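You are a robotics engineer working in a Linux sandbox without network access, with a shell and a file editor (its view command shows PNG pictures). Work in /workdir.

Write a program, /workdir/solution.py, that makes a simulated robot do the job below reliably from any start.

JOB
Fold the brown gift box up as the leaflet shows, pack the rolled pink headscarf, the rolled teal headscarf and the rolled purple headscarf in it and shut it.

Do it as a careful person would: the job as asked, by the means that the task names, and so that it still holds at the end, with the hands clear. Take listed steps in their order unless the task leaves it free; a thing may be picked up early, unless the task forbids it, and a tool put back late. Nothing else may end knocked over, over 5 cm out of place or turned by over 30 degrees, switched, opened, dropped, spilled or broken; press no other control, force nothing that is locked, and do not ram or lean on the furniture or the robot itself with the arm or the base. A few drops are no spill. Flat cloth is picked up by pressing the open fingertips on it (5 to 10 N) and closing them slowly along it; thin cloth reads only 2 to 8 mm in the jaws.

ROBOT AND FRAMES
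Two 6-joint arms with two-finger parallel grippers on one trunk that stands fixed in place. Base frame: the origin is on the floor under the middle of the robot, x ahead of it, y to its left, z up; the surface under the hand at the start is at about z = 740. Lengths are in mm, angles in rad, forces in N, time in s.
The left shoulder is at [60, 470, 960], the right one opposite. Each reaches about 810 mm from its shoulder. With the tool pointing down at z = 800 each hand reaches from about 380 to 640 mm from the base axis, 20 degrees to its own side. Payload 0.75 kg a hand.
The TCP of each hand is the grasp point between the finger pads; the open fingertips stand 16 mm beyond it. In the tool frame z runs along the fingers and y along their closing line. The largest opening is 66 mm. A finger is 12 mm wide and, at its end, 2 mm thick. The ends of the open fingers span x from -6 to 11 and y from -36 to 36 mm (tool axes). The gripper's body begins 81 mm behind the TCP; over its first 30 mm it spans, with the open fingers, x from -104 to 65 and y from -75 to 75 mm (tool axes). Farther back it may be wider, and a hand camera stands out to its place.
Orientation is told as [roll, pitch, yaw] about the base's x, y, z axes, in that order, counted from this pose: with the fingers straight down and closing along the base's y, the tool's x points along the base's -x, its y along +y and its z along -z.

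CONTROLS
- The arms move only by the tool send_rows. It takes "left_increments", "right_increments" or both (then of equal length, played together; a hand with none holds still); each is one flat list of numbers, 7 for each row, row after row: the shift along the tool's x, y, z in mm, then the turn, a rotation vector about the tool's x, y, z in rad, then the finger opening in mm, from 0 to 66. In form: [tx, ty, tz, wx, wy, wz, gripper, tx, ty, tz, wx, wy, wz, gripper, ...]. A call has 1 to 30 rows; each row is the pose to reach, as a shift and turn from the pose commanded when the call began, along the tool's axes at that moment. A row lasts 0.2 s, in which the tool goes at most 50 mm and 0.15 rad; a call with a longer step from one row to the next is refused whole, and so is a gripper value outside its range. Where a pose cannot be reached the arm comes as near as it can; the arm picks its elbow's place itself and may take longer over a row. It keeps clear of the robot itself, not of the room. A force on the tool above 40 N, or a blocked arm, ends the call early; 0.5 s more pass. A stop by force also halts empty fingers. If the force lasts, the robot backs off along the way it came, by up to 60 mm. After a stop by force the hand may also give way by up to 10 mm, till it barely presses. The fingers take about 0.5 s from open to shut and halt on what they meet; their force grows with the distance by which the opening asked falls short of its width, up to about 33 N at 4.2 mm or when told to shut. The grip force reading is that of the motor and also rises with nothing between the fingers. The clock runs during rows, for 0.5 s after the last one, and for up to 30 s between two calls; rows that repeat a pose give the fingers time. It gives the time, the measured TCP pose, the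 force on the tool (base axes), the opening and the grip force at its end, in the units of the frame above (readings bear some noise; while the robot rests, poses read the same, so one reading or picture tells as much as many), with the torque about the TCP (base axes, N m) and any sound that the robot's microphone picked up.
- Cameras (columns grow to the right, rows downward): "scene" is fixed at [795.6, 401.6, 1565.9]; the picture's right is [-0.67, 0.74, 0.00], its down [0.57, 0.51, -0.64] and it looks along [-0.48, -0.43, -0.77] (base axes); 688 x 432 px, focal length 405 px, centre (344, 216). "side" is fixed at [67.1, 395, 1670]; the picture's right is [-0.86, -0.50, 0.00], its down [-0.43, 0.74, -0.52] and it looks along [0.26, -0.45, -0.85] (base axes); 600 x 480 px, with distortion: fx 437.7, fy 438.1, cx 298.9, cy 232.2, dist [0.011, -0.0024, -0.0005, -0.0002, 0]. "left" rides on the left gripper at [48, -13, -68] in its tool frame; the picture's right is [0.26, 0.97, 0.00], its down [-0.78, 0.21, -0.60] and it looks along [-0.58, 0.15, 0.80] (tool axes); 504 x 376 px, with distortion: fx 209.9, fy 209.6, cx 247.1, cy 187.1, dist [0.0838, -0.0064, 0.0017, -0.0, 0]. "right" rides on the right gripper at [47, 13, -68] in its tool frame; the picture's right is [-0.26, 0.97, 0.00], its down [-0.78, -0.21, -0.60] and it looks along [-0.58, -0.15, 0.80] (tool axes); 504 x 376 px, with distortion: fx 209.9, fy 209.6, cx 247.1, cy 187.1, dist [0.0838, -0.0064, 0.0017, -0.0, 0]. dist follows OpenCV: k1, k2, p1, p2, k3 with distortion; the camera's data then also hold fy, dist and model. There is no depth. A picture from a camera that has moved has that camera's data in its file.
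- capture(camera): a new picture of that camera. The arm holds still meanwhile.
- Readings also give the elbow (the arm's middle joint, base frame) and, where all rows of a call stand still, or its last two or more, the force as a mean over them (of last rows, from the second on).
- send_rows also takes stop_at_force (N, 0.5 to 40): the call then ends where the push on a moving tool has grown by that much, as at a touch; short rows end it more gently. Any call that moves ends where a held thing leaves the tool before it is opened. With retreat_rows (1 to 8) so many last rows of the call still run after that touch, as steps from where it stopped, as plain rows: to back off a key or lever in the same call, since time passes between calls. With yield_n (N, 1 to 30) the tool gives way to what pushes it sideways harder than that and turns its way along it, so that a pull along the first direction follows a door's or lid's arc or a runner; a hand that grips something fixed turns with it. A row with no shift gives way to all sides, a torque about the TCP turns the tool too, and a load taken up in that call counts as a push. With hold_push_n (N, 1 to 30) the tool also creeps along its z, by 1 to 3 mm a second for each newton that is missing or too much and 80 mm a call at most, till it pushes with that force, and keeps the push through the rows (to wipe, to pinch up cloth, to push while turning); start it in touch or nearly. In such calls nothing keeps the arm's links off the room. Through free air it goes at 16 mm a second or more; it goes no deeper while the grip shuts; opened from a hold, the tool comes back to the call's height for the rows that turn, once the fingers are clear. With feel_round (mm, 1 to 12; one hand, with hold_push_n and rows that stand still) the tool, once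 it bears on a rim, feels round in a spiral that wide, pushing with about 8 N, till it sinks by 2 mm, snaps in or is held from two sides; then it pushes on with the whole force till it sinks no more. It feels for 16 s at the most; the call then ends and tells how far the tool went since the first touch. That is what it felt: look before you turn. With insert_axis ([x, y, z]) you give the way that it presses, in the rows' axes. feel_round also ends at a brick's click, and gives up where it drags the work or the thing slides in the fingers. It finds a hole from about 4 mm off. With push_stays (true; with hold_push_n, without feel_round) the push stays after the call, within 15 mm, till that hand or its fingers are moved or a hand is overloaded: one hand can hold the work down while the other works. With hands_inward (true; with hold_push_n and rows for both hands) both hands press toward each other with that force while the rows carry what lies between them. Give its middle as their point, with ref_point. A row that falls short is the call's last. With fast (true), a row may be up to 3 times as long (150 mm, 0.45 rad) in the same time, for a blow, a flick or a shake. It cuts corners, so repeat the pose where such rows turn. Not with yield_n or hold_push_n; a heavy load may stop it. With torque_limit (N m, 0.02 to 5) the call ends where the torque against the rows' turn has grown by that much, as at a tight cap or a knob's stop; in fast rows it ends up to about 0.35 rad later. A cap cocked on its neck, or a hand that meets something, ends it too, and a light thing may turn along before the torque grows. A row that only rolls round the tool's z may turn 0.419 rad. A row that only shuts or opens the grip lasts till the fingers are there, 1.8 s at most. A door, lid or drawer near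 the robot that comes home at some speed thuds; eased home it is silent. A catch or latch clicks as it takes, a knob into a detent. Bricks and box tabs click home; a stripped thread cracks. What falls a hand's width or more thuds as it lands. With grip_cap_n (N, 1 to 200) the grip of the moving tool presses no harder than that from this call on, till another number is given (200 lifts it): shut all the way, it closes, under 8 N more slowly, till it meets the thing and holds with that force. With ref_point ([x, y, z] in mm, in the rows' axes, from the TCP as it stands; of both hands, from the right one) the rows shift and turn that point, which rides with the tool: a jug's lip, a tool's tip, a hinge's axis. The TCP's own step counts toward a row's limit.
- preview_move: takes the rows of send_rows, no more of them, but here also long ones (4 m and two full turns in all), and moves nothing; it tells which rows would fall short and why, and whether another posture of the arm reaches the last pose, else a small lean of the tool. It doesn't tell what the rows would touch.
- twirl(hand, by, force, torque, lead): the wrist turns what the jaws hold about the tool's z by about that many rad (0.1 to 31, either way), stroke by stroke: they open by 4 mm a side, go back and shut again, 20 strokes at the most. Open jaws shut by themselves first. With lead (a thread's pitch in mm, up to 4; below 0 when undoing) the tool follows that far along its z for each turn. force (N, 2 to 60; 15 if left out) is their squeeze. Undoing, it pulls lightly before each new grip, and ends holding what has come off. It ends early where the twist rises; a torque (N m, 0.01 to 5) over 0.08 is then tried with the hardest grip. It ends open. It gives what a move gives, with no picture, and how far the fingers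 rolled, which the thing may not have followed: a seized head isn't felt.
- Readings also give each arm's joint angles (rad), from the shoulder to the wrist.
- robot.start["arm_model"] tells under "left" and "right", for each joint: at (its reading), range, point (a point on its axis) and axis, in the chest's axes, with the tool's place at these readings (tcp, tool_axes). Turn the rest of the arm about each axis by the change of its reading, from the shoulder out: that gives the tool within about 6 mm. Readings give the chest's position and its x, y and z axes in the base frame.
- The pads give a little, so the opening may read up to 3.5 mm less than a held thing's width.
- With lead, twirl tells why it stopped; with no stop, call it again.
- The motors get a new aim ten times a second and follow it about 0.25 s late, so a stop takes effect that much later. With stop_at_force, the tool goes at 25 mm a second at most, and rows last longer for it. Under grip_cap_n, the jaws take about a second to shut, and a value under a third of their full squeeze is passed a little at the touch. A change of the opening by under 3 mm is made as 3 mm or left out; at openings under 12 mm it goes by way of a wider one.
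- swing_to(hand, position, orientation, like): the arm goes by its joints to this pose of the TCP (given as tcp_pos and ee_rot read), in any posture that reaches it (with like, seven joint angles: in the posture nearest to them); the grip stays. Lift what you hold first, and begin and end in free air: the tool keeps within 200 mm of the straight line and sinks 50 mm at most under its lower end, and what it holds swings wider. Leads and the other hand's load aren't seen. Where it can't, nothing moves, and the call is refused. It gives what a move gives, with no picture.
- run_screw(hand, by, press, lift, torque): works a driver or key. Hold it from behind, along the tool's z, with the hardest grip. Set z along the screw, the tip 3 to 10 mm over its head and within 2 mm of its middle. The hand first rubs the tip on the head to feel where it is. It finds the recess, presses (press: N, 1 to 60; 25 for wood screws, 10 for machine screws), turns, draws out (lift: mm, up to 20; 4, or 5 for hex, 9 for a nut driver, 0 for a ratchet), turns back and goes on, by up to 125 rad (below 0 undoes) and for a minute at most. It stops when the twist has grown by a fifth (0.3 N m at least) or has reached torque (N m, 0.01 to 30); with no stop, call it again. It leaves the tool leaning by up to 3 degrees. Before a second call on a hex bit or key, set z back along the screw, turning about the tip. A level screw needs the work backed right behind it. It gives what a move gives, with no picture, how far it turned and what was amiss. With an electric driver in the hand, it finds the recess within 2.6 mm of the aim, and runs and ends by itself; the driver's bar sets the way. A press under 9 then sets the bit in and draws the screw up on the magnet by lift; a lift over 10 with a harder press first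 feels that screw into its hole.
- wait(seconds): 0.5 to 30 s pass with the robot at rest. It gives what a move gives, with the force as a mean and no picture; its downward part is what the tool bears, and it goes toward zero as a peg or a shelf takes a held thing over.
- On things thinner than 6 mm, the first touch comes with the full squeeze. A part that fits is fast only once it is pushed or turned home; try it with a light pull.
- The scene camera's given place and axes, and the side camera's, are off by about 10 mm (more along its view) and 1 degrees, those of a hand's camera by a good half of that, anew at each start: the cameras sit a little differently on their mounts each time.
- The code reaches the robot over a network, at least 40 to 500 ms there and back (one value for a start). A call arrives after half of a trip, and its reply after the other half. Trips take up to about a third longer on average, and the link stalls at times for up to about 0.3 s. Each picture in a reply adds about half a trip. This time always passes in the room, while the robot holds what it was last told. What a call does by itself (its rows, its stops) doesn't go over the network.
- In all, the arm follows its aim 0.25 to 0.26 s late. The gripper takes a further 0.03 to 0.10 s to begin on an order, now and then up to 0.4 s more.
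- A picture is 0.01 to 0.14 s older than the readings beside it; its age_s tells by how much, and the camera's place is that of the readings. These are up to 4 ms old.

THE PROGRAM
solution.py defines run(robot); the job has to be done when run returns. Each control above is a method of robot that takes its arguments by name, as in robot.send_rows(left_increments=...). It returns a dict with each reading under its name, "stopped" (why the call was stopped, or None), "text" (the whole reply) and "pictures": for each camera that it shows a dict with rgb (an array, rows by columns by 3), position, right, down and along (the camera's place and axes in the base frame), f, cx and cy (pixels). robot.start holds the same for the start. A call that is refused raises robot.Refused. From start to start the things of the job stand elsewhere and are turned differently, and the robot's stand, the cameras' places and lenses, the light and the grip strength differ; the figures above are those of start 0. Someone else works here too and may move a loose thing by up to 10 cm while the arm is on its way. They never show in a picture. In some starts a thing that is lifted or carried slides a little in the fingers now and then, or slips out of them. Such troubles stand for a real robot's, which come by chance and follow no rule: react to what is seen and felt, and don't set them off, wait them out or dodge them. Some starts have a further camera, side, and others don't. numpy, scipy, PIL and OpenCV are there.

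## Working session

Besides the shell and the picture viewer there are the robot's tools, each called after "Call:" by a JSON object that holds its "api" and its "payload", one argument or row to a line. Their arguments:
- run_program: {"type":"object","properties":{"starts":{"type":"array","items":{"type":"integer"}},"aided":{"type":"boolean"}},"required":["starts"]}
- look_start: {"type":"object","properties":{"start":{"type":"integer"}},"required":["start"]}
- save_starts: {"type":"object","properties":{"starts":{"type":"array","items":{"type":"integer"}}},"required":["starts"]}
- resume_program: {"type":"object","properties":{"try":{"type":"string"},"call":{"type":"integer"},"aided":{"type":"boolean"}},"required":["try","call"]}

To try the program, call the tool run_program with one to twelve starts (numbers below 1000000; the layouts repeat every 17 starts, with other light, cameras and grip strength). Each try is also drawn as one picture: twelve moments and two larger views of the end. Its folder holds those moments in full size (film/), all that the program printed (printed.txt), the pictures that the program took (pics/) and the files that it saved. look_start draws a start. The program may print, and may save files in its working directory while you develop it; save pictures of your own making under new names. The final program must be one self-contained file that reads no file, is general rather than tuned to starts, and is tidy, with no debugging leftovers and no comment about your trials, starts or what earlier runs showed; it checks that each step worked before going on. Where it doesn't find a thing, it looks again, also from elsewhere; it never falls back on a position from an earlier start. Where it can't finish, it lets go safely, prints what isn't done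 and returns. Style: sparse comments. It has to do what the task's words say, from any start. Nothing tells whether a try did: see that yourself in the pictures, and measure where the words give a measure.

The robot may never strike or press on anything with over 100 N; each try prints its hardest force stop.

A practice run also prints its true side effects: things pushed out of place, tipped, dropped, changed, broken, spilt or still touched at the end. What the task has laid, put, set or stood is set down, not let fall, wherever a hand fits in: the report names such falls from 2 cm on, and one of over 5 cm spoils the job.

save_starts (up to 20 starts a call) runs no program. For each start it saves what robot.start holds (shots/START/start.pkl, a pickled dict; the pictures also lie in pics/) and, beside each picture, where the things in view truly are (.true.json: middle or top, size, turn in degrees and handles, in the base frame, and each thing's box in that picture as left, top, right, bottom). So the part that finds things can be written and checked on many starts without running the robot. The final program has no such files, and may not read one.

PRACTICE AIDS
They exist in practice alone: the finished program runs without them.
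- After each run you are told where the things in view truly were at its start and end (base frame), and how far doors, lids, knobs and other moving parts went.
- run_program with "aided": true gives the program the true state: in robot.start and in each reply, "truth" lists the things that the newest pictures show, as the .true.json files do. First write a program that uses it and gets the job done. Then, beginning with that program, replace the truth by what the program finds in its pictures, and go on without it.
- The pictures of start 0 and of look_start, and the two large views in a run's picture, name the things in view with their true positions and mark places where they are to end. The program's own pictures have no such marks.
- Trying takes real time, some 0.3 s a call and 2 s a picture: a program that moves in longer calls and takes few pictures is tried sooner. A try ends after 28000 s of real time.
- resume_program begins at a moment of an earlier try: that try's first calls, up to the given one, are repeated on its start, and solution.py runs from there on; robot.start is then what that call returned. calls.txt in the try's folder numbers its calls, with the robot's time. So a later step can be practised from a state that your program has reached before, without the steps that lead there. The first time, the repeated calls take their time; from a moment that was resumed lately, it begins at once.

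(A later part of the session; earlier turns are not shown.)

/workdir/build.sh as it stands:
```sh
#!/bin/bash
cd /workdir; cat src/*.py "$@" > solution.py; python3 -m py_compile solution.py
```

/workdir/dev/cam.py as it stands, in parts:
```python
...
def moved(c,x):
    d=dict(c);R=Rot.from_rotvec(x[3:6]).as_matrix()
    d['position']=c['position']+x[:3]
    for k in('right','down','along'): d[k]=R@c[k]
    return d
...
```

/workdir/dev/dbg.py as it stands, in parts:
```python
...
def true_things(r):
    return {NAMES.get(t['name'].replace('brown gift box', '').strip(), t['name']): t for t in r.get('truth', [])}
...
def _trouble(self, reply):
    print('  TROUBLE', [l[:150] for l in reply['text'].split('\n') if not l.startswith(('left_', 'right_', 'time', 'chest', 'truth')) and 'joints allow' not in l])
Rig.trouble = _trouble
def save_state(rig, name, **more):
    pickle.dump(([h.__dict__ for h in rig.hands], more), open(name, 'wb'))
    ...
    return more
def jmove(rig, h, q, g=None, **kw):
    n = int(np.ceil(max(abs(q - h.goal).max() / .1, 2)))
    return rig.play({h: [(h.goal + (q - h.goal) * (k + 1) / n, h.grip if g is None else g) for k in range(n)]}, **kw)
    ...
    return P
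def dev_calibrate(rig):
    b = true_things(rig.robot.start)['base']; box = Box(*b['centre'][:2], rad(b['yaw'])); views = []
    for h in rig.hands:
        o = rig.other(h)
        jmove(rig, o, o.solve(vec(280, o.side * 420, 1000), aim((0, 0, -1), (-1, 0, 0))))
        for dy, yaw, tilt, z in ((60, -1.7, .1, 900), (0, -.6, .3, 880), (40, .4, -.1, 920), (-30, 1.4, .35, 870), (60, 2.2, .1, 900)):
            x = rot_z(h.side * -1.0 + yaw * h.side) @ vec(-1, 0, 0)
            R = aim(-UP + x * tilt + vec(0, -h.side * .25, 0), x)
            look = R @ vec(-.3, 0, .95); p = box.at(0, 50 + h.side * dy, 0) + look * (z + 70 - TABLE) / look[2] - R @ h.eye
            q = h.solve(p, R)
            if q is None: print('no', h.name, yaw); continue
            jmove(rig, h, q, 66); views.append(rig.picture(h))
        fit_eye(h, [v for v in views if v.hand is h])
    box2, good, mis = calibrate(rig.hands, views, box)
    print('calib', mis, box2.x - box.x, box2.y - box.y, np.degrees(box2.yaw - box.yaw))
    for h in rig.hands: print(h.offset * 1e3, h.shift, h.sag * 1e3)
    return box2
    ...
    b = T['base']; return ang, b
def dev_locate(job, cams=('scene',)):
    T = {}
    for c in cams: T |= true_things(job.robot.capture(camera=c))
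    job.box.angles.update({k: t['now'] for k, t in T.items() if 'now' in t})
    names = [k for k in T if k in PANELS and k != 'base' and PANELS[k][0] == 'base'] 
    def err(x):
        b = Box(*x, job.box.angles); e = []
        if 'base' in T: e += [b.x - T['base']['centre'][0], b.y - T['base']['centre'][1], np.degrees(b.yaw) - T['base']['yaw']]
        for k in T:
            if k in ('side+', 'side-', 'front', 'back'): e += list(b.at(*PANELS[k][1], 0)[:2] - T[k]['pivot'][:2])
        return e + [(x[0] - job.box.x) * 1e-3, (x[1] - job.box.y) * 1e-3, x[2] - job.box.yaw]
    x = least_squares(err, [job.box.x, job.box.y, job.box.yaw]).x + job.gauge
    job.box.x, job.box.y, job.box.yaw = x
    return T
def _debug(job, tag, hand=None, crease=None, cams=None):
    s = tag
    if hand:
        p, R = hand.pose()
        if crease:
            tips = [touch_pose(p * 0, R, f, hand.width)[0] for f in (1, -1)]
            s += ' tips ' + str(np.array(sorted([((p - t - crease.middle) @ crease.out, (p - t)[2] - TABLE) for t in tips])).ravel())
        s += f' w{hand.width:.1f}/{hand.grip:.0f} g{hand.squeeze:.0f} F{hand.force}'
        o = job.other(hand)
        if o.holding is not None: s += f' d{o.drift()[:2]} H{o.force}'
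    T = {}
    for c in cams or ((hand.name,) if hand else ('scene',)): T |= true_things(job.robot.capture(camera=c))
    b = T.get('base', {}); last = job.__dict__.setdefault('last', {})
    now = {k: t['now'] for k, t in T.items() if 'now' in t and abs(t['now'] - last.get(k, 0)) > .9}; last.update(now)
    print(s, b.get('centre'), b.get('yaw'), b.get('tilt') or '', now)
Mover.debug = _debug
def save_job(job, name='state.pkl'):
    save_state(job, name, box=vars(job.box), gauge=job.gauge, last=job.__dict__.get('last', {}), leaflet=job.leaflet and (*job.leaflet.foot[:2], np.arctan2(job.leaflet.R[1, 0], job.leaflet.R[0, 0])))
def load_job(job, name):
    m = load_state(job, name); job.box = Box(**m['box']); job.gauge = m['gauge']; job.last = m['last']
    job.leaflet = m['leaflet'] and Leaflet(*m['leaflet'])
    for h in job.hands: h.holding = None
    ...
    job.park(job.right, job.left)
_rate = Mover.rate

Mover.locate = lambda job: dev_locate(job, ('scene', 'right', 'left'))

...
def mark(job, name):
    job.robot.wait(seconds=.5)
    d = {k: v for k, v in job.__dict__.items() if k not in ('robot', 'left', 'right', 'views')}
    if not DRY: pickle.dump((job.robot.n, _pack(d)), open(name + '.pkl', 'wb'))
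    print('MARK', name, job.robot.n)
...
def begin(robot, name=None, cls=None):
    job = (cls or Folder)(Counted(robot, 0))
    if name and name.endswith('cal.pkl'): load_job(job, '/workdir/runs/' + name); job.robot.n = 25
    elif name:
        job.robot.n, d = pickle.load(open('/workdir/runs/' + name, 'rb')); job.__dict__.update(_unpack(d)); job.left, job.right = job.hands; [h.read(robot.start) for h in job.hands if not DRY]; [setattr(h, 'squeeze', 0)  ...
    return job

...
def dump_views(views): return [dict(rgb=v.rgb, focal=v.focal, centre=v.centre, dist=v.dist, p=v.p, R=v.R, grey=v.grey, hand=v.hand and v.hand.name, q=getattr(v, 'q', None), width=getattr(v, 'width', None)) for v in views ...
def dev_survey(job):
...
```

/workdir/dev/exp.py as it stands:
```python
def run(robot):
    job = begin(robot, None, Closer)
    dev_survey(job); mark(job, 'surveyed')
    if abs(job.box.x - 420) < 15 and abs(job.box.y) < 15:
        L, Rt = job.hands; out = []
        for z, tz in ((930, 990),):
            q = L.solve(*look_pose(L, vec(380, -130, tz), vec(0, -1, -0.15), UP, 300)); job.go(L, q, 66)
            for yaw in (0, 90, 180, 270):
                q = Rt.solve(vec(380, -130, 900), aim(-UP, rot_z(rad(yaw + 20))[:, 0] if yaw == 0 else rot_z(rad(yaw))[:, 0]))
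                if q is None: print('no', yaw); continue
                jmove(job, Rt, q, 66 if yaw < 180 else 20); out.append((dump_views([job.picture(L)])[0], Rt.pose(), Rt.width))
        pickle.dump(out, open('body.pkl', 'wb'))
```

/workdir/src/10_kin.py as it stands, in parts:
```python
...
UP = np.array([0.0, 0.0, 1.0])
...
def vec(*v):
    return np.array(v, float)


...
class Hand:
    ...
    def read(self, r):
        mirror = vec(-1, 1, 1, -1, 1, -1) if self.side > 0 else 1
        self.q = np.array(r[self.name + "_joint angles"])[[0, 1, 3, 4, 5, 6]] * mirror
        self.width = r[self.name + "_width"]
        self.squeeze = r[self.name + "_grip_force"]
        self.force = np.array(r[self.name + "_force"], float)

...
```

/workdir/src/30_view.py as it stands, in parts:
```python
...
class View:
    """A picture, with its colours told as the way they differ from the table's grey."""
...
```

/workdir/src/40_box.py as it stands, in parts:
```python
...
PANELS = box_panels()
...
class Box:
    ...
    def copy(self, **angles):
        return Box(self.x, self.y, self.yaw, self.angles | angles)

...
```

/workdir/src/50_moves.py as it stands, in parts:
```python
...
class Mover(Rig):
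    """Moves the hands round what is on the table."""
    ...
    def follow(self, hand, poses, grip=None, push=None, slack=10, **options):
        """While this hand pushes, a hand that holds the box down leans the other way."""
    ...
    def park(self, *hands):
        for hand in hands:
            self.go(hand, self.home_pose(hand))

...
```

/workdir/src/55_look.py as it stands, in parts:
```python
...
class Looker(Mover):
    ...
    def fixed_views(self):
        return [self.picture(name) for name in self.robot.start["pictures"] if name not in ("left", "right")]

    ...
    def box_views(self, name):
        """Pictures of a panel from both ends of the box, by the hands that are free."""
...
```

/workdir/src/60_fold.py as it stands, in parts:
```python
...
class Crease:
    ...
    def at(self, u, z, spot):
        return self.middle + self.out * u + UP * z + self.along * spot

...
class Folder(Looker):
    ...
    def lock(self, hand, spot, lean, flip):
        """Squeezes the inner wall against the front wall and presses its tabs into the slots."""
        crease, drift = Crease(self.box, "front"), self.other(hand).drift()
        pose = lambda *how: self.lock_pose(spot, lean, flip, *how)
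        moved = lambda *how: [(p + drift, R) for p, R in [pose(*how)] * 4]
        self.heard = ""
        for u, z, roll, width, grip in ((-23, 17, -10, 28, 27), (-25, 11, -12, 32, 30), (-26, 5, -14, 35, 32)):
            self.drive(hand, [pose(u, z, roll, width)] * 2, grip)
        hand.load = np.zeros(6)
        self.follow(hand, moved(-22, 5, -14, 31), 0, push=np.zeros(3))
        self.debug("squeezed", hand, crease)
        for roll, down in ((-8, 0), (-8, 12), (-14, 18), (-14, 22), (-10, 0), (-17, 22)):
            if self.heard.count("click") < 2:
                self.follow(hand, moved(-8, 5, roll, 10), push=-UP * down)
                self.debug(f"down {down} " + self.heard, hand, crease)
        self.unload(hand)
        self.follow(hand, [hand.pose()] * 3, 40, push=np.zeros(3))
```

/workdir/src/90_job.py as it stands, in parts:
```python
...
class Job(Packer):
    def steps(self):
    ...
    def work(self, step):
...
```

```bash
cd /workdir && python3 - <<'E'
def sub(f,a,b,n=1):
    s=open(f).read(); assert s.count(a)>=1,(f,a); open(f,'w').write(s.replace(a,b) if n==0 else s.replace(a,b,n))
sub('src/60_fold.py','self.follow(hand, moved(-8, 5, roll, 10), push=-UP * down)','self.follow(hand, moved(-8, 5, roll, 10), push=-UP * down, slack=30)')
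s=open('dev/dbg.py').read()
a=s.index('def dev_locate'); b=s.index('def _debug')
s=s[:a]+'''def truth_box(job, T):
    ang = job.box.angles | {k: t['now'] for k, t in T.items() if 'now' in t}
    def err(x):
        b = Box(*x, ang); e = []
        if 'base' in T: e += [b.x - T['base']['centre'][0], b.y - T['base']['centre'][1], np.degrees(b.yaw) - T['base']['yaw']]
        for k in T:
            if k in ('side+', 'side-', 'front', 'back'): e += list(b.at(*PANELS[k][1], 0)[:2] - T[k]['pivot'][:2])
        return e + [(x[0] - job.box.x) * 1e-3, (x[1] - job.box.y) * 1e-3, x[2] - job.box.yaw]
    return Box(*(least_squares(err, [job.box.x, job.box.y, job.box.yaw]).x + job.gauge), ang)
def dev_locate(job, name):
    job.T = {}; views = job.box_views(name); fixed = job.fixed_views(); prior = job.box.copy(); job.box = truth_box(job, job.T)
    n = job.robot.n
    pickle.dump((name, dump_views(views + fixed), vars(prior), vars(job.box), job.T, {k: s and vars(s) for k, s in job.scarves.items()}), open(f'loc{n:04}.pkl', 'wb'))
    off = {k: (round(prior.angles[k]), round(a)) for k, a in job.box.angles.items() if abs(a - prior.angles[k]) > 3 or k == name}
    print(f' L{n} {name} {len(views)}v', vec(job.box.x - prior.x, job.box.y - prior.y, 57.3 * (job.box.yaw - prior.yaw)), off)
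    job.__dict__.setdefault('last', {}).update(job.box.angles)
_picture = Looker.picture
def _truth_picture(job, camera):
    hand = camera if isinstance(camera, Hand) else None
    name = hand.name if hand else camera
    r = job.robot.capture(camera=name); job.__dict__.setdefault('T', {}).update(true_things(r))
    return View(r["pictures"][name], hand, job.greys.get(name))
Looker.picture = _truth_picture
'''+s[b:]
s=s.replace("Mover.locate = lambda job: dev_locate(job, ('scene', 'right', 'left'))","Looker.locate = dev_locate")
a=s.index('def save_job'); b=s.index('_rate = Mover.rate')
s=s[:a]+s[b:]
a=s.index('def save_state'); b=s.index('def jmove'); s=s[:a]+s[b:]
a=s.index('def dev_calibrate'); b=s.index('def truth_box'); s=s[:a]+s[b:]
s=s.replace("""    if name and name.endswith('cal.pkl'): load_job(job, '/workdir/runs/' + name); job.robot.n = 25
    elif name:""","    if name:")
s=s.replace("('robot', 'left', 'right', 'views')","('robot', 'left', 'right', 'views', 'T')")
s=s.replace("print(s, b.get('centre'), b.get('yaw'), b.get('tilt') or '', now)","print(f'  {job.robot.n}', s, b.get('centre', [''])[:2], b.get('yaw'), b.get('tilt') or '', now)")
s=s.replace("print('  TROUBLE', ","print('  TROUBLE', self.robot.n, ")
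open('dev/dbg.py','w').write(s)
open('dev/exp.py','w').write('''RESUME, STOP = None, 99
def run(robot):
    job = begin(robot, RESUME, Job)
    if not RESUME: dev_survey(job); job.next = 0; mark(job, 's0')
    for i, step in enumerate(job.steps()):
        if job.next <= i < STOP:
            try: job.work(step)
            except Failed as e: print('GIVE UP', step.title, e); return
            job.next = i + 1; mark(job, f's{i + 1}')
    job.park(*job.hands)
''')
E
./build.sh dev/dbg.py dev/exp.py; df -h /workdir | tail -1; du -sh runs
```

```text
/dev/vda        252G  2.2G   79G   3% /
667M	runs
```

Call:
{"api": "run_program", "payload": {
  "starts": [4,13],
  "aided": true
}}

```text
start 4: the program ran to its end; ended at 1256 s after 702 calls; force stops 1, the hardest at 47 N; side effects: none; picture: runs/045_start4/film.png
truly, at the start (base frame, mm): brown gift box middle [401.0, -42.0, 741.0], turned 0.0 degrees; rolled pink headscarf middle [529.0, 325.0, 752.0], turned 117.0 degrees; brown gift box inside top [401.0, -40.0, 743.0], turned 0.0 degrees; rolled teal headscarf middle [333.0, -296.0, 752.0], turned -114.0 degrees; rolled purple headscarf middle [509.0, -291.0, 752.0], turned -111.0 degrees; brown gift box left back ear middle [280.0, 53.0, 741.0], turned to 0.0 degrees (shut 90.0, open 0.0); brown gift box left lid wing middle [290.0, 147.0, 741.0], turned to 0.0 degrees (shut 90.0, open 0.0); brown gift box inner wall middle [401.0, -192.0, 741.0], turned to -0.0 degrees (shut 90.0, open 0.0); brown gift box wall top middle [401.0, -165.0, 741.0], turned to -0.0 degrees (shut 90.0, open 0.0); brown gift box left side middle [280.0, -42.0, 741.0], turned to 0.0 degrees (shut 90.0, open 0.0); brown gift box front wall middle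 [401.0, -137.0, 741.0], turned to -0.0 degrees (shut 90.0, open 0.0); brown gift box back wall middle [401.0, 54.0, 741.0], turned to -0.0 degrees (shut 90.0, open 0.0); brown gift box left front ear middle [281.0, -139.0, 741.0], turned to -0.0 degrees (shut 90.0, open 0.0); brown gift box lid middle [400.0, 145.0, 741.0], turned to -0.0 degrees (shut 90.0, open 0.0); brown gift box lid flap middle [400.0, 231.0, 741.0], turned to 0.0 degrees (shut 90.0, open 0.0); brown gift box right front ear middle [522.0, -139.0, 741.0], turned to -0.0 degrees (shut 90.0, open 0.0)
truly, at the end (base frame, mm): brown gift box middle [427.0, 122.0, 742.0], turned 7.0 degrees; rolled pink headscarf middle [378.0, 504.0, 752.0], turned -90.0 degrees; brown gift box inside top [427.0, 124.0, 743.0], turned 7.0 degrees; rolled teal headscarf middle [333.0, -296.0, 752.0], turned -114.0 degrees; rolled purple headscarf middle [509.0, -291.0, 752.0], turned -111.0 degrees; brown gift box left front ear middle [364.0, 42.0, 770.0], turned to 80.6 degrees (shut 90.0, open 0.0); brown gift box left side middle [327.0, 111.0, 765.0], turned to 79.7 degrees (shut 90.0, open 0.0); brown gift box front wall middle [438.0, 27.0, 742.0], turned to -0.0 degrees (shut 90.0, open 0.0); brown gift box wall top middle [441.0, 0.0, 742.0], turned to 1.3 degrees (shut 90.0, open 0.0); brown gift box inner wall middle [444.0, -27.0, 743.0], turned to 1.2 degrees (shut 90.0, open 0.0); brown gift box right front ear middle [509.0, 58.0, 772.0], turned to 80.0 degrees (shut 90.0, open 0.0); brown gift box left back ear middle [345.0, 186.0, 770.0], turned to 80.5 degrees (shut 90.0, open 0.0); brown gift box right side middle [529.0, 134.0, 765.0], turned to 76.4 degrees (shut 90.0, open 0.0); brown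 gift box right back ear middle [495.0, 203.0, 771.0], turned to 81.4 degrees (shut 90.0, open 0.0); brown gift box back wall middle [416.0, 217.0, 742.0], turned to 0.0 degrees (shut 90.0, open 0.0); brown gift box lid middle [406.0, 307.0, 741.0], turned to 0.0 degrees (shut 90.0, open 0.0)
truly, parts that move: brown gift box left back ear turns from 90 (shut) to 0 (open) degrees: 0 at the start, -25.9 to 157.6 on the way, 80.5 at the end; brown gift box left lid wing turns from 90 (shut) to 0 (open) degrees: 0 at the start, 0 to 0.1 on the way, 0.1 at the end; brown gift box inner wall turns from 90 (shut) to 0 (open) degrees: -0 at the start, -0.2 to 1.2 on the way, 1.2 at the end; brown gift box wall top turns from 90 (shut) to 0 (open) degrees: -0 at the start, -0 to 1.4 on the way, 1.3 at the end; brown gift box left side turns from 90 (shut) to 0 (open) degrees: 0 at the start, 0 to 145.8 on the way, 79.7 at the end; brown gift box front wall turns from 90 (shut) to 0 (open) degrees: -0 at the start, -1.3 to -0 on the way, -0 at the end; brown gift box back wall turns from 90 (shut) to 0 (open) degrees: -0 at the start, -0 to 0.3 on the way, 0 at the end; brown gift box left front ear turns from 90 (shut) to 0 (open) degrees: -0 at the start, -25.9 to 156.9 on the way, 80.6 at the end
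23 front ear- 3v [27.2 36.6 10.4] {'front ear-': (-9, 6)}
  430 ear front ear- right 6 w7.0/7 g0 F[-0.9  3.4 22.9] [390.0, 20.0] 8.0  {'side-': 85.8}
  435 top [-0.   0.5 -0.9] 4.5 w0.0/0 g20 F[ -7.1 -21.5  11.3] d[12.2  5.5] H[ 5.4 10.8 19.4] [398.0, 44.0] 20.0  {'side-': 98.2, 'front ear-': 20.8, 'front': -1.3}
 L455 front ear- 3v [-1.3 21.6 13.7] {'front ear-': (82, 7)}
  461 ear front ear- right 7 w6.2/7 g0 F[ 3.6 -2.4 19.1] [402.0, 48.0] 22.0  {'side-': 84.7}
  470 top [-0.   0.7 -0.7] 5.0 w0.0/0 g21 F[ 2.8  2.1 -0.8] d[-0.5  0.2] H[ 2.6  2.3 18.6] [402.0, 48.0] 23.0  {'front ear-': 156.9}
 L488 front ear- 3v [5.3 2.8 1. ] {'front ear-': (82, 81)}
MARK s5 489
  496 ear back ear- left 4 w7.3/7 g2 F[ 1.   3.9 17.7] [407.0, 51.0] 23.0  {'side-': 83.2}
  505 top [-0.  -0.5 -0.9] 6.7 w0.0/0 g20 F[-1.   2.7  1.9] d[0.5 0. ] H[ 1.4 -1.5 18. ] [407.0, 51.0] 23.0  {'back ear-': 157.6}
 L524 back ear- 3v [11.5 10.   1.5] {'back ear-': (82, 81)}
MARK s6 525
  529 sweep top right [30. 15. -1. 40. 20. 40.] 2 w13.7/14 g0 F[ 1.  -0.8 21.7] [417.0, 60.0] 25.0  {}
  536 poked tips [-39.7  34.    0.1  28.4] w39.8/40 g0 F[ 0.8 -3.7 -3.9] d[-7.7 -7.3] H[ 0.   1.6 17.1] [418.0, 84.0] 19.0  {}
 L545 top 2v [ 4.9 25.5 -5.5] {'top': (18, 0)}
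creasing the wall top: the top stayed flat
 L563 top 3v [-1.   1.6 -0. ] {'top': (0, 0)}
  567 sweep top right [30. 15. -1. 40. 20. 40.] 1 w14.3/14 g0 F[-0.6  0.9 26.9] [417.0, 85.0] 19.0  {}
  576 poked tips [-41.6  38.6  -1.9  32.9] w39.8/40 g0 F[ 1.9 -2.  -2.4] d[-6.3 -9.1] H[-2.2  2.4 22.4] [420.0, 102.0] 14.0  {}
 L585 top 2v [ 1.2 17.8 -5. ] {'top': (18, 1)}
creasing the wall top: the top stayed flat
 L603 top 3v [ 0.  0. -0.] {'top': (1, 1)}
  607 sweep top right [30. 15. -1. 40. 20. 40.] 1 w14.3/14 g0 F[ 2.  -1.7 20.7] [420.0, 102.0] 14.0  {}
  614 poked tips [-42.3  38.4  -2.6  32.6] w39.8/40 g0 F[-1.  -1.7 -1.7] d[-12.3 -10.9] H[-0.1  3.3 17.7] [427.0, 122.0] 7.0  {}
 L623 top 2v [18.9 30.9 -7.6] {'top': (18, 1)}
creasing the wall top: the top stayed flat
 L641 top 3v [ 0.  0. -0.] {'top': (1, 1)}
  657 grasp pink left [0, 0, 1] w41.2/0 g12 F[ 5.5 -1.4 -0.2] [427.0, 122.0] 7.0  {}
  663 carried w41.2/0 g13 F[0.6 1.  0.1] [427.0, 122.0] 7.0  {}
  666 put w41.2/0 g12 F[0.8 0.1 0.4] [427.0, 122.0] 7.0  {}
creasing the wall top: no room for both hands
 L687 top 3v [-0.  0. -0.] {'top': (1, 1)}
creasing the wall top: no room for both hands
 L702 top 3v [-0.  0. -0.] {'top': (1, 1)}
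GIVE UP creasing the wall top five attempts failed

start 13: the program ran to its end; ended at 1457 s after 723 calls; force stops 1, the hardest at 44 N; side effects: none; picture: runs/045_start13/film.png
truly, at the start (base frame, mm): brown gift box middle [267.0, -99.0, 741.0], turned -49.0 degrees; rolled pink headscarf middle [332.0, 211.0, 752.0], turned -49.0 degrees; brown gift box inside top [268.0, -98.0, 743.0], turned -49.0 degrees; rolled teal headscarf middle [486.0, -410.0, 752.0], turned 170.0 degrees; rolled purple headscarf middle [355.0, -387.0, 752.0], turned -119.0 degrees; brown gift box back wall middle [339.0, -37.0, 741.0], turned to -0.0 degrees (shut 90.0, open 0.0); brown gift box left back ear middle [260.0, 54.0, 741.0], turned to 0.0 degrees (shut 90.0, open 0.0); brown gift box left side middle [188.0, -7.0, 741.0], turned to 0.0 degrees (shut 90.0, open 0.0); brown gift box lid middle [408.0, 22.0, 741.0], turned to 0.0 degrees (shut 90.0, open 0.0); brown gift box left lid wing middle [339.0, 108.0, 741.0], turned to 0.0 degrees (shut 90.0, open 0.0); brown gift box right back ear middle [417.0, -129.0, 741.0], turned to 0.0 degrees (shut 90.0, open 0.0); brown gift box front wall middle [194.0, -161.0, 741.0], turned to -0.0 degrees (shut 90.0, open 0.0); brown gift box left front ear middle [114.0, -71.0, 741.0], turned to -0.0 degrees (shut 90.0, open 0.0); brown gift box right side middle [345.0, -191.0, 741.0], turned to 0.0 degrees (shut 90.0, open 0.0); brown gift box right lid wing middle [482.0, -59.0, 741.0], turned to 0.0 degrees (shut 90.0, open 0.0); brown gift box wall top middle [173.0, -179.0, 741.0], turned to -0.0 degrees (shut 90.0, open 0.0)
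truly, at the end (base frame, mm): brown gift box middle [351.0, 74.0, 742.0], turned 16.0 degrees; rolled pink headscarf middle [384.0, 404.0, 752.0], turned 91.0 degrees; brown gift box inside top [351.0, 76.0, 743.0], turned 16.0 degrees; rolled teal headscarf middle [486.0, -410.0, 752.0], turned 170.0 degrees; rolled purple headscarf middle [355.0, -387.0, 752.0], turned -119.0 degrees; brown gift box left front ear middle [299.0, -25.0, 772.0], turned to 65.6 degrees (shut 90.0, open 0.0); brown gift box left side middle [252.0, 46.0, 765.0], turned to 74.1 degrees (shut 90.0, open 0.0); brown gift box front wall middle [378.0, -18.0, 742.0], turned to -0.0 degrees (shut 90.0, open 0.0); brown gift box wall top middle [385.0, -45.0, 742.0], turned to 0.4 degrees (shut 90.0, open 0.0); brown gift box inner wall middle [393.0, -70.0, 742.0], turned to -0.1 degrees (shut 90.0, open 0.0); brown gift box right front ear middle [439.0, 24.0, 769.0], turned to 82.4 degrees (shut 90.0, open 0.0); brown gift box left back ear middle [257.0, 123.0, 772.0], turned to 80.2 degrees (shut 90.0, open 0.0); brown gift box right side middle [447.0, 101.0, 766.0], turned to 83.5 degrees (shut 90.0, open 0.0); brown gift box right back ear middle [401.0, 164.0, 768.0], turned to 79.8 degrees (shut 90.0, open 0.0); brown gift box back wall middle [325.0, 166.0, 742.0], turned to -0.0 degrees (shut 90.0, open 0.0); brown gift box left lid wing middle [194.0, 226.0, 742.0], turned to 0.1 degrees (shut 90.0, open 0.0)
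truly, parts that move: brown gift box back wall turns from 90 (shut) to 0 (open) degrees: -0 at the start, -0 to 0.4 on the way, -0 at the end; brown gift box left back ear turns from 90 (shut) to 0 (open) degrees: 0 at the start, -28.3 to 152.3 on the way, 80.2 at the end; brown gift box left side turns from 90 (shut) to 0 (open) degrees: 0 at the start, 0 to 147.1 on the way, 74.1 at the end; brown gift box lid turns from 90 (shut) to 0 (open) degrees: 0 at the start, 0 to 0 on the way, 0 at the end; brown gift box left lid wing turns from 90 (shut) to 0 (open) degrees: 0 at the start, 0 to 0.1 on the way, 0.1 at the end; brown gift box right back ear turns from 90 (shut) to 0 (open) degrees: 0 at the start, -48.2 to 152.5 on the way, 79.8 at the end; brown gift box front wall turns from 90 (shut) to 0 (open) degrees: -0 at the start, -1.5 to 0.1 on the way, -0 at the end; brown gift box left front ear turns from 90 (shut) to 0 (open) degrees: -0 at the start, -28.3 to 157.2 on the way, 65.6 at the end
.0] 5.0  {'back ear-': 152.3}
 L468 back ear- 3v [7.9 3.7 0.4] {'back ear-': (82, 81)}
MARK s6 469
  477 grasp pink left [0, 0, 1] w41.3/0 g13 F[-0.2  0.6  0.8] [419.0, 35.0] 6.0  {}
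  483 carried w41.3/0 g12 F[ 0.5  0.4 -2.1] [419.0, 35.0] 6.0  {}
  487 put w41.3/0 g12 F[0.2 0.5 0.1] [419.0, 35.0] 6.0  {}
  509 dragged to [410.  -5.  -8.] lag [ 0.9 -2.  -0.8 -1.6] [417.0, 2.0] -3.0  {}
 L528 base 3v [3.4 4.7 4.6] {'base': (0, 0)}
  532 sweep top right [-30. -28.  -1.  40.  20.  40.] 0 w14.2/14 g0 F[ 0.   0.2 25.9] [416.0, 2.0] -3.0  {}
  541 poked tips [-28.2  40.5  11.4  34.6] w39.6/40 g0 F[ 1.1 -2.9 -3.4] d[-18.1 -10.5] H[ 2.  -1.2 20.1] [405.0, 15.0] 0.0  {'inner': -0.3, 'front ear-': 63.5}
 L550 top 2v [-12.7  11.6   2.4] {'top': (18, 0), 'front ear-': (84, 66)}
creasing the wall top: the top stayed flat
 L568 top 3v [-0.  0.  0.] {'top': (0, 0)}
  572 sweep top right [-30. -15.  -1.  40.  20.  40.] 2 w14.2/14 g0 F[ 2.  -1.5 20.3] [400.0, 16.0] -1.0  {'front ear-': 73.0}
  578 poked tips [-32.6  40.7   7.4  34.8] w40.0/40 g0 F[-1.7 -1.5 -0.4] d[-20.6 -10.8] H[-1.2  3.3 18.4] [388.0, 27.0] 4.0  {'front ear-': 49.4, 'side-': 74.1}
 L587 top 2v [ 2.  21.3  4. ] {'top': (18, 0), 'side-': (81, 74)}
creasing the wall top: the top stayed flat
 L605 top 3v [0. 0. 0.] {'top': (0, 0)}
  609 sweep top right [-30. -15.  -1.  40.  20.  40.] 2 w13.7/14 g0 F[ 2.2 -2.3 21.6] [388.0, 27.0] 4.0  {}
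  617 poked tips [-35.1  43.    4.9  37. ] w40.0/40 g0 F[-0.5 -1.7 -1.3] d[-20.5 -11.3] H[-0.6  0.4 16.8] [360.0, 46.0] 16.0  {'front ear-': 45.5}
 L626 top 2v [-26.   20.4  11.8] {'top': (18, 0)}
creasing the wall top: the top stayed flat
 L644 top 3v [-0.  0.  0.] {'top': (0, 0)}
  648 sweep top right [30. 15. -1. 40. 20. 40.] -0 w14.0/14 g0 F[-2.   1.1 25.7] [360.0, 46.0] 16.0  {}
  656 poked tips [-35.1  42.    4.8  36.2] w40.0/40 g0 F[ 0.5 -1.2 -2.2] d[-7.1 -9.3] H[-2.5  3.3 20.7] [366.0, 63.0] 11.0  {}
 L665 top 2v [ 6.7 22.8 -5. ] {'top': (18, 0)}
creasing the wall top: the top stayed flat
 L683 top 3v [ 0.  0. -0.] {'top': (0, 0)}
  687 sweep top right [-30. -15.  -1.  40.  20.  40.] -0 w14.2/14 g0 F[-1.3  2.1 28.4] [366.0, 63.0] 11.0  {}
  696 poked tips [-26.9  39.4  12.5  34.2] w39.4/40 g0 F[-0.6 -6.3 -1.5] d[-14.8 -12.2] H[-0.7  1.8 22.2] [351.0, 74.0] 16.0  {'front ear-': 53.2}
 L705 top 2v [-11.5  16.    5.1] {'top': (18, 0)}
creasing the wall top: the top stayed flat
 L723 top 3v [-0.  0.  0.] {'top': (0, 0)}
GIVE UP creasing the wall top five attempts failed
```

```bash
cd /workdir; head -60 runs/045_start4/printed.txt | cut -c1-220; echo; head -52 runs/045_start13/printed.txt | cut -c1-220
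```

```text
  67 calib [0.4 0.6 0.8 0.5 0.9 0.4 0.6 1.4 1.1 1.  0.8 0.6 0.7 0.9 0.5] [401.0, -42.0] 0.0  {}
gauge [ 5.9 -2.4 -0.1] pi [3.5 0.6 2.3] te [ 0.2 -0.6  0.4] pu [ 1.1  0.2 -1.7] leaf [701.7  10.7] 14
MARK s0 68
  85 dragged to [368. -25.   0.] lag [ 3.1 -1.8 -1.1 -0.9] [372.0, -25.0] 0.0  {}
 L103 base 3v [ 4.1 -7.   0.7] {'base': (0, 0)}
  108 sweep side+ right [30. 28.  1. 66.  6. 12.] 7 w36.1/36 g0 F[-0.3 -0.5 25.6] [367.0, -30.0] 1.0  {}
  114 poked tips [-26.3  31.   40.1  26.8] w66.1/66 g1 F[17.4  1.9  3.1] d[-0.4 -0. ] H[-10.6  -0.8  23.3] [365.0, -30.0] 0.0  {'side+': 32.5}
 L124 side+ 2v [-0.3 -0.3 -0.6] {'side+': (18, 11)}
  136 top tips [-57.6  31.1 -29.7  25.4] w28.0/28 g1 F[ 2.3 -3.6 12.1] d[ 0.6 -0.1] H[-3.6  4.2 22.6] [365.0, -29.0] 0.0  {'side+': 143.1, 'front ear+': -17.4, 'back ear+': -17.3}
 L154 side+ 3v [-0.1 -0.2 -0. ] {'side+': (83, 77), 'front ear+': (0, -6), 'back ear+': (0, -6)}
MARK s1 155
  173 dragged to [398. -25.   0.] lag [-1.9  1.5  1.8  2.2] [386.0, -25.0] 0.0  {}
 L191 base 3v [-2.5 -1.   0.2] {'base': (0, 0)}
  196 sweep side- right [ 0  0  1 66  6 40] 11 w36.1/36 g0 F[ 0.2 -1.9 19.6] [390.0, -24.0] 0.0  {}
  TROUBLE 204 ['stops so far: 1', 'stopped in row 4 (left hand): the arm was blocked (hand on something outside); the commanded pose is now the measured one']
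raising the near side: stopped in row 4 (left hand): the arm was blocked (hand on something outside); the commanded pose is now the measured one
 L227 side- 3v [-0.8  2.   0.1] {'side-': (0, 1)}
  231 sweep side- left [ 0  0 -1 66  6 40] 11 w35.8/36 g0 F[ 4.1  2.4 23.7] [392.0, -19.0] 1.0  {}
  TROUBLE 239 ['left hand out of reach, approached as far as the arm can: row 5 (row 5: the arm would meet the other arm; short by 3.0 mm and 0.0 rad)', 'stops so far: 1']
raising the near side: a pose was out of reach
 L261 side- 3v [2.8 2.2 0.3] {'side-': (1, 0)}
  266 sweep side- right [ 0  0  1 66  6 40] 11 w36.1/36 g0 F[ 1.5 -4.  23.7] [392.0, -19.0] 1.0  {}
  273 poked tips [-34.   40.   32.4  35.3] w66.1/66 g0 F[-13.   -0.6   4.8] d[0.4 0.5] H[ 6.9  3.5 27.4] [392.0, -19.0] 1.0  {'side-': 47.4}
 L282 side- 2v [ 0.3 -0.3  0.1] {'side-': (18, 21)}
  294 top tips [-57.4  46.3 -36.   28. ] w27.7/28 g0 F[-0.7  2.7 12.6] d[ 0.1 -0.2] H[-1.   5.7 29.7] [392.0, -19.0] 1.0  {'side-': 145.8, 'back ear-': -25.9, 'front ear-': -25.9}
 L314 side- 3v [ 0.8 -0.5 -0.2] {'side-': (83, 80), 'front ear-': (0, -9), 'back ear-': (0, -9)}
MARK s2 315
  322 ear front ear+ right 6 w6.2/7 g1 F[-3.6  3.2 21.8] [387.0, -21.0] 0.0  {'side+': 84.4}
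  331 top [-0.2  0.4 -0.9] 4.3 w0.0/0 g21 F[-4.6 -4.4  1.2] d[ 0.  -0.1] H[ 0.4  4.2 20.7] [387.0, -21.0] 0.0  {'front ear+': 157.8}
 L348 front ear+ 3v [-13.    0.   -0.9] {'front ear+': (82, 82)}
MARK s3 349
  355 ear back ear+ left 6 w5.9/7 g0 F[ 0.   0.  16.4] [377.0, -18.0] 0.0  {'side+': 85.4}
  367 top [-0.2 -0.4 -0.9] 4.3 w0.0/0 g21 F[-3.6  2.1  0.4] d[-0.2 -0.5] H[-1.2 -6.6 19.6] [377.0, -18.0] 0.0  {'back ear+': 156.6}
 L386 back ear+ 3v [-15.4   4.3  -1.9] {'back ear+': (82, 82)}
MARK s4 387
  394 ear front ear- right 4 w7.0/7 g1 F[ 0.2 -0.7 17.3] [367.0, -17.0] -1.0  {'side-': 84.1}
  399 top [-0.2  0.4 -0.9] 6.6 w0.0/0 g20 F[-10.5 -26.5  18.7] d[10.2  4.6] H[ 5.5 11.4 25. ] [376.0, 2.0] 7.0  {'side-': 96.6, 'front ear-': 21.8}
  TROUBLE 400 ['stops so far: 2, the hardest at 47 N', 'stopped in row 3 (right hand): the force on the tool passed its limit at 47 N (the readings are from after the stop); the commanded pose is now the me']
folding in the near front ear: stopped in row 3 (right hand): the force on the tool passed its limit at 47 N (the readings are from after the stop); the commanded pose is now the measured one
 L423 front ear- 3v [27.2 36.6 10.4] {'front ear-': (-9, 6)}
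  430 ear front ear- right 6 w7.0/7 g0 F[-0.9  3.4 22.9] [390.0, 20.0] 8.0  {'side-': 85.8}
  435 top [-0.   0.5 -0.9] 4.5 w0.0/0 g20 F[ -7.1 -21.5  11.3] d[12.2  5.5] H[ 5.4 10.8 19.4] [398.0, 44.0] 20.0  {'side-': 98.2, 'front ear-': 20.8, 'front': -1.3}
 L455 front ear- 3v [-1.3 21.6 13.7] {'front ear-': (82, 7)}
  461 ear front ear- right 7 w6.2/7 g0 F[ 3.6 -2.4 19.1] [402.0, 48.0] 22.0  {'side-': 84.7}
  470 top [-0.   0.7 -0.7] 5.0 w0.0/0 g21 F[ 2.8  2.1 -0.8] d[-0.5  0.2] H[ 2.6  2.3 18.6] [402.0, 48.0] 23.0  {'front ear-': 156.9}
 L488 front ear- 3v [5.3 2.8 1. ] {'front ear-': (82, 81)}
MARK s5 489
  496 ear back ear- left 4 w7.3/7 g2 F[ 1.   3.9 17.7] [407.0, 51.0] 23.0  {'side-': 83.2}
  505 top [-0.  -0.5 -0.9] 6.7 w0.0/0 g20 F[-1.   2.7  1.9] d[0.5 0. ] H[ 1.4 -1.5 18. ] [407.0, 51.0] 23.0  {'back ear-': 157.6}
 L524 back ear- 3v [11.5 10.   1.5] {'back ear-': (82, 81)}
MARK s6 525
  529 sweep top right [30. 15. -1. 40. 20. 40.] 2 w13.7/14 g0 F[ 1.  -0.8 21.7] [417.0, 60.0] 25.0  {}
  536 poked tips [-39.7  34.    0.1  28.4] w39.8/40 g0 F[ 0.8 -3.7 -3.9] d[-7.7 -7.3] H[ 0.   1.6 17.1] [418.0, 84.0] 19.0  {}
 L545 top 2v [ 4.9 25.5 -5.5] {'top': (18, 0)}
creasing the wall top: the top stayed flat
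 L563 top 3v [-1.   1.6 -0. ] {'top': (0, 0)}
  567 sweep top right [30. 15. -1. 40. 20. 40.] 1 w14.3/14 g0 F[-0.6  0.9 26.9] [417.0, 85.0] 19.0  {}
  576 poked tips [-41.6  38.6  -1.9  32.9] w39.8/40 g0 F[ 1.9 -2.  -2.4] d[-6.3 -9.1] H[-2.2  2.4 22.4] [420.0, 102.0] 14.0  {}
 L585 top 2v [ 1.2 17.8 -5. ] {'top': (18, 1)}
creasing the wall top: the top stayed flat

  67 calib [0.3 0.7 0.9 1.  1.  0.2 0.7 1.4 1.  0.7 0.3 0.4 0.5] [267.0, -99.0] -49.0  {}
gauge [-2.4 -2.1 -1. ] pi [ 5.4 -0.2 -1.3] te [-2.5 -1.9  0.6] pu [-2.1 -0.4  3.8] leaf [629.9 -54.7] 4
MARK s0 68
  73 sweep side+ right [ 0  0 -1 40 20 40] 15 w36.1/36 g0 F[ 1.1 -3.8 25. ] [267.0, -99.0] -49.0  {}
  79 poked tips [-5.5 37.  36.6 32.4] w41.9/40 g6 F[  7.4 -12.8   4.6] d[-0.5 -0.3] H[-6.2  5.9 21.4] [267.0, -99.0] -49.0  {'side+': 41.6}
 L88 side+ 2v [ 0.  -0.  -0.2] {'side+': (18, 17)}
  103 top tips [-54.8  41.8 -32.8  23.3] w28.3/28 g0 F[-0.6 -7.7 16.8] d[0.5 0.4] H[ 1.5  6.2 27.5] [267.0, -99.0] -49.0  {'side+': 152.5, 'back ear+': -48.2, 'front ear+': -48.3}
 L120 side+ 3v [ 0.1 -0.5 -0. ] {'side+': (83, 83), 'front ear+': (0, -28), 'back ear+': (0, -28)}
MARK s1 121
  129 grasp pink left [0, 0, 1] w41.3/0 g13 F[-0.2  1.9  0.6] [267.0, -99.0] -49.0  {}
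  135 carried w41.3/0 g12 F[-1.   1.4 -1. ] [267.0, -99.0] -49.0  {}
  139 put w41.3/0 g12 F[0.1 0.2 0.6] [267.0, -99.0] -49.0  {}
  164 dragged to [398. -25.   0.] lag [-0.3 -1.1 -3.3 -3.1] [365.0, -32.0] -16.0  {}
 L182 base 3v [-36.6  -9.3 -16.9] {'base': (0, 0)}
  199 dragged to [398. -25.   0.] lag [ 1.4 -1.3 -2.4 -0.6] [381.0, -22.0] -9.0  {}
 L216 base 3v [-20.6   1.3  -9.7] {'base': (0, 0)}
  221 sweep side- left [30. 28.  1. 66.  6. 12.] 5 w35.8/36 g0 F[-2.5 -4.  25.5] [380.0, -22.0] -9.0  {}
  226 poked tips [-34.4  38.7  31.9  34.5] w66.0/66 g0 F[-12.4   4.8   6.2] d[0.8 0.3] H[ 9.2 -5.7 31.5] [381.0, -22.0] -9.0  {'side-': 51.4}
 L236 side- 2v [-0.3  0.3 -0.3] {'side-': (18, 27)}
  247 top tips [-63.3  30.5 -33.6  24. ] w29.9/28 g4 F[-7.2 10.3 12.3] d[0. 0.] H[ 5.4 -9.1 28.8] [381.0, -21.0] -9.0  {'side-': 147.1, 'back ear-': -28.3, 'front ear-': -28.3}
 L267 side- 3v [-0.3 -1.1 -0.1] {'side-': (83, 81), 'front ear-': (0, -11), 'back ear-': (0, -11)}
MARK s2 268
  273 ear front ear+ right 4 w7.7/7 g0 F[-0.8  2.6 17.5] [376.0, -20.0] -9.0  {}
  280 top [-0.   0.5 -0.9] 5.4 w0.0/0 g26 F[-2.6 -3.2  1.4] d[-0.1  0.5] H[ 1.3  3.2 18.6] [376.0, -20.0] -9.0  {'front ear+': 157.3}
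 L297 front ear+ 3v [-16.3   3.9  -0.7] {'front ear+': (82, 83)}
MARK s3 298
  305 ear back ear+ left 5 w6.9/7 g0 F[ 2.4  4.1 20.4] [362.0, -16.0] -10.0  {}
  312 top [-0.  -0.5 -0.9] 6.2 w0.0/0 g26 F[-3.8  3.  -0.1] d[-0.6 -0.4] H[ 5.1 -0.1 20.9] [362.0, -17.0] -10.0  {'side+': 84.8, 'back ear+': 152.5}
 L331 back ear+ 3v [-11.1   3.3  -1.3] {'back ear+': (82, 80)}
MARK s4 332
  346 dragged to [398. -25.   0.] lag [1.8 2.3 0.6 1.3] [380.0, -18.0] -7.0  {}
 L365 base 3v [-20.4   4.9  -7.5] {'base': (0, 0)}
  370 ear front ear- right 4 w7.5/7 g0 F[ 2.3 -1.5 19.3] [379.0, -18.0] -7.0  {'side-': 85.6}
  376 top [-0.2  0.4 -0.9] 6.8 w0.0/0 g26 F[-11.6 -26.4  17.7] d[9.2 5.1] H[ 9.  13.3 22.9] [389.0, 3.0] 3.0  {'side-': 102.6, 'front ear-': 13.8, 'front': -1.5}
  TROUBLE 377 ['stops so far: 1, the hardest at 44 N', 'stopped in row 2 (right hand): the force on the tool passed its limit at 44 N (the readings are from after the stop); the commanded pose is now the me']
folding in the near front ear: stopped in row 2 (right hand): the force on the tool passed its limit at 44 N (the readings are from after the stop); the commanded pose is now the measured one
 L400 front ear- 3v [19.4 44.8  9.5] {'front ear-': (-11, 1)}
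  405 ear front ear- right 6 w6.0/7 g0 F[ 0.5 -2.5 18.2] [399.0, 26.0] 3.0  {'side-': 85.0}
  414 top [-0.   0.5 -0.9] 5.2 w0.0/0 g26 F[-1.3 -3.4  1. ] d[1.6 2.2] H[ 2.9  0.8 18.3] [401.0, 32.0] 5.0  {'front ear-': 157.2}
 L433 front ear- 3v [10.4  2.1  2.9] {'front ear-': (82, 84)}
MARK s5 434
  440 ear back ear- left 4 w7.4/7 g0 F[-0.2  2.9 18. ] [409.0, 32.0] 5.0  {'side-': 85.9}
  449 top [-0.  -0.5 -0.9] 5.9 w0.0/0 g26 F[-0.9  2.9  0.2] d[-0.5 -0.3] H[ 1.1 -1.6 21.6] [409.0, 32.0] 5.0  {'back ear-': 152.3}
 L468 back ear- 3v [7.9 3.7 0.4] {'back ear-': (82, 81)}
MARK s6 469
  477 grasp pink left [0, 0, 1] w41.3/0 g13 F[-0.2  0.6  0.8] [419.0, 35.0] 6.0  {}
  483 carried w41.3/0 g12 F[ 0.5  0.4 -2.1] [419.0, 35.0] 6.0  {}
  487 put w41.3/0 g12 F[0.2 0.5 0.1] [419.0, 35.0] 6.0  {}
  509 dragged to [410.  -5.  -8.] lag [ 0.9 -2.  -0.8 -1.6] [417.0, 2.0] -3.0  {}
 L528 base 3v [3.4 4.7 4.6] {'base': (0, 0)}
  532 sweep top right [-30. -28.  -1.  40.  20.  40.] 0 w14.2/14 g0 F[ 0.   0.2 25.9] [416.0, 2.0] -3.0  {}
  541 poked tips [-28.2  40.5  11.4  34.6] w39.6/40 g0 F[ 1.1 -2.9 -3.4] d[-18.1 -10.5] H[ 2.  -1.2 20.1] [405.0, 15.0] 0.0  {'inner': -0.3, 'front ear-': 63.5}
```

```bash
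cd /workdir && ls runs/045_start4/pics | wc -l; ls runs/045_start4/pics | grep -E "^0?(39[0-9]|40[0-9]|52[0-9]|53[0-9])_" | grep png; grep -E "^(38[89]|39[0-9]|400|52[6-9]|53[0-8]) " runs/045_start4/log.txt | cut -c1-230
```

```text
326
395_right.png
407_left.png
522_left.png
526_right.png
530_left.png
531_scene.png
532_side.png
388 t676 l tip[264.7   7.8 823.3] m226.8 F[0.8 0.  1. ] w43.4 g0 q5=0.55 | r tip[ 285.1 -372.   978.5] m5.6 F[1.7 0.6 0.1] w66.1 g0 q5=1.36 
389 t678 l tip[274.4 -14.2 748.3] m78.6 F[-2.4  2.2  1.6] w15.7 g0 q5=0.46 | r tip[ 285.1 -372.   978.5] m5.6 F[2.1 0.5 0. ] w66.1 g0 q5=1.36 
390 t680 l tip[274.5 -14.8 745.9] m4.8 F[-1.5  1.9  1.4] w7.0 g0 q5=0.46 | r tip[ 285.1 -372.   978.5] m5.6 F[1.4 0.3 0.6] w66.1 g0 q5=1.36 
391 t681 l tip[274.7 -14.3 745.1] m1.8 F[ 2.7 -4.9 12.8] w7.3 g0 q5=0.46 | r tip[ 285.1 -372.   978.5] m5.6 F[ 1.4  1.4 -0.1] w66.1 g0 q5=1.36 
392 t682 l tip[275.2 -14.7 745.9] m1.6 F[ 1.7 -4.8 14.5] w7.3 g1 q5=0.45 | r tip[ 285. -372.  979.] m6.1 F[0.9 0.1 0.2] w66.1 g0 q5=1.36 
393 t683 l tip[275.2 -14.7 745.9] m1.6 F[ 0.2 -0.7 17.3] w7.0 g1 q5=0.45 | r tip[ 285. -372.  979.] m6.1 F[ 1.7  0.7 -0.5] w66.1 g0 q5=1.36 
395 t687 l tip[275.2 -14.8 746. ] m1.5 F[-0.2 -0.9 18.9] w7.0 g0 q5=0.45 | r tip[233.6 -94.1 802.9] m354.9 F[-1.3 -1.7  1.3] w0.0 g20 q5=0.62 
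396 t688 l tip[275.  -14.5 745. ] m2.1 F[-0.2  0.3 19.3] w7.0 g0 q5=0.45 | r tip[233.6 -96.  771.9] m29.5 F[1.1 0.3 1.3] w0.0 g20 q5=0.55 
397 t690 l tip[275.  -14.5 745. ] m2.1 F[ 0.  -0.1 18.4] w6.7 g0 q5=0.45 | r tip[ 278.6 -113.5  773.1] m49.7 F[-5.6 -5.6  5. ] w0.0 g21 q5=0.67 
398 t692 l tip[285.4 -10.1 745.7] m12.7 F[ 5.5 11.4 25. ] w7.6 g1 q5=0.45 | r tip[ 304.6 -106.   773.3] m18.9 F[-10.5 -26.5  18.7] w0.0 g20 q5=0.71 
400 t693 l tip[291.9  -6.4 746.7] m20.4 F[ 0.5  0.6 -0.1] w7.3 g0 q5=0.45 | r tip[ 311.9 -100.2  771.2] m10.1 F[1.5 1.9 0. ] w0.0 g0 q5=0.72 stopped in row 3 (right hand): the force on the tool passed its limit at 47 N (the readin
526 t943 l tip[459.7 -29.6 766.9] m323.5 F[-4.2  2.3  1.4] w13.7 g0 q5=0.69 | r tip[ 288.  -369.4  979.3] m5.7 F[0.5 0.2 0.7] w65.8 g0 q5=1.36 
527 t944 l tip[465.8 -32.8 748.3] m23.7 F[-3.7  2.5  4.1] w13.7 g0 q5=0.68 | r tip[ 287.5 -369.6  978.7] m5.0 F[1.9 0.  0.1] w65.8 g0 q5=1.36 
528 t946 l tip[457.8 -36.7 748.6] m6.8 F[ 1.  -0.8 21.7] w13.7 g0 q5=0.70 | r tip[ 287.5 -369.6  978.7] m5.0 F[ 1.2  1.  -0.6] w65.8 g0 q5=1.36 
530 t950 l tip[456.3 -37.  748. ] m8.1 F[ 1.4 -0.7 22.9] w13.7 g0 q5=0.70 | r tip[ 463.5 -101.   764. ] m393.8 F[-2.  -2.8  1.2] w39.8 g0 q5=0.74 
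531 t951 l tip[456.3 -37.  748. ] m8.1 F[ 1.2  0.2 22.6] w13.7 g0 q5=0.70 | r tip[466.3 -98.1 745.6] m23.0 F[-2.3 -2.6  0.4] w39.8 g0 q5=0.70 
532 t952 l tip[456.3 -37.  748. ] m8.1 F[ 0.7 -1.2 22.8] w13.7 g0 q5=0.70 | r tip[464.8 -98.3 744.8] m3.3 F[ 1.9  1.5 -2.2] w39.8 g0 q5=0.70 
533 t953 l tip[456.3 -37.  748. ] m8.1 F[ 0.9 -0.6 22.3] w13.7 g0 q5=0.70 | r tip[464.7 -96.9 746.5] m1.4 F[ 1.1  0.5 -0.9] w39.8 g0 q5=0.71 
534 t955 l tip[449.8 -43.8 748.3] m17.6 F[ 0.1 -1.8 17.1] w13.7 g0 q5=0.69 | r tip[446.5 -74.4 744.3] m29.7 F[ 1.  -9.4  3.3] w41.2 g4 q5=0.71 
535 t957 l tip[450.1 -43.9 748.2] m17.6 F[ 0.   1.6 17.1] w13.7 g0 q5=0.69 | r tip[424.8 -51.1 772.4] m63.0 F[ 0.8 -3.7 -3.9] w39.8 g0 q5=0.78 
537 t959 l tip[454.1 -38.6 747.6] m10.8 F[ 1.2 -1.6 22.9] w13.7 g0 q5=0.69 | r tip[ 469.8 -101.6  786.1] m69.2 F[ 2.7  4.  -1.2] w39.8 g0 q5=0.78 
538 t962 l tip[453.9 -38.4 748.2] m10.9 F[ 1.5 -0.4 23.6] w13.7 g0 q5=0.69 | r tip[ 505.5 -107.   898.3] m131.1 F[-3.4 -2.2 -0.3] w65.8 g0 q5=1.54 
```

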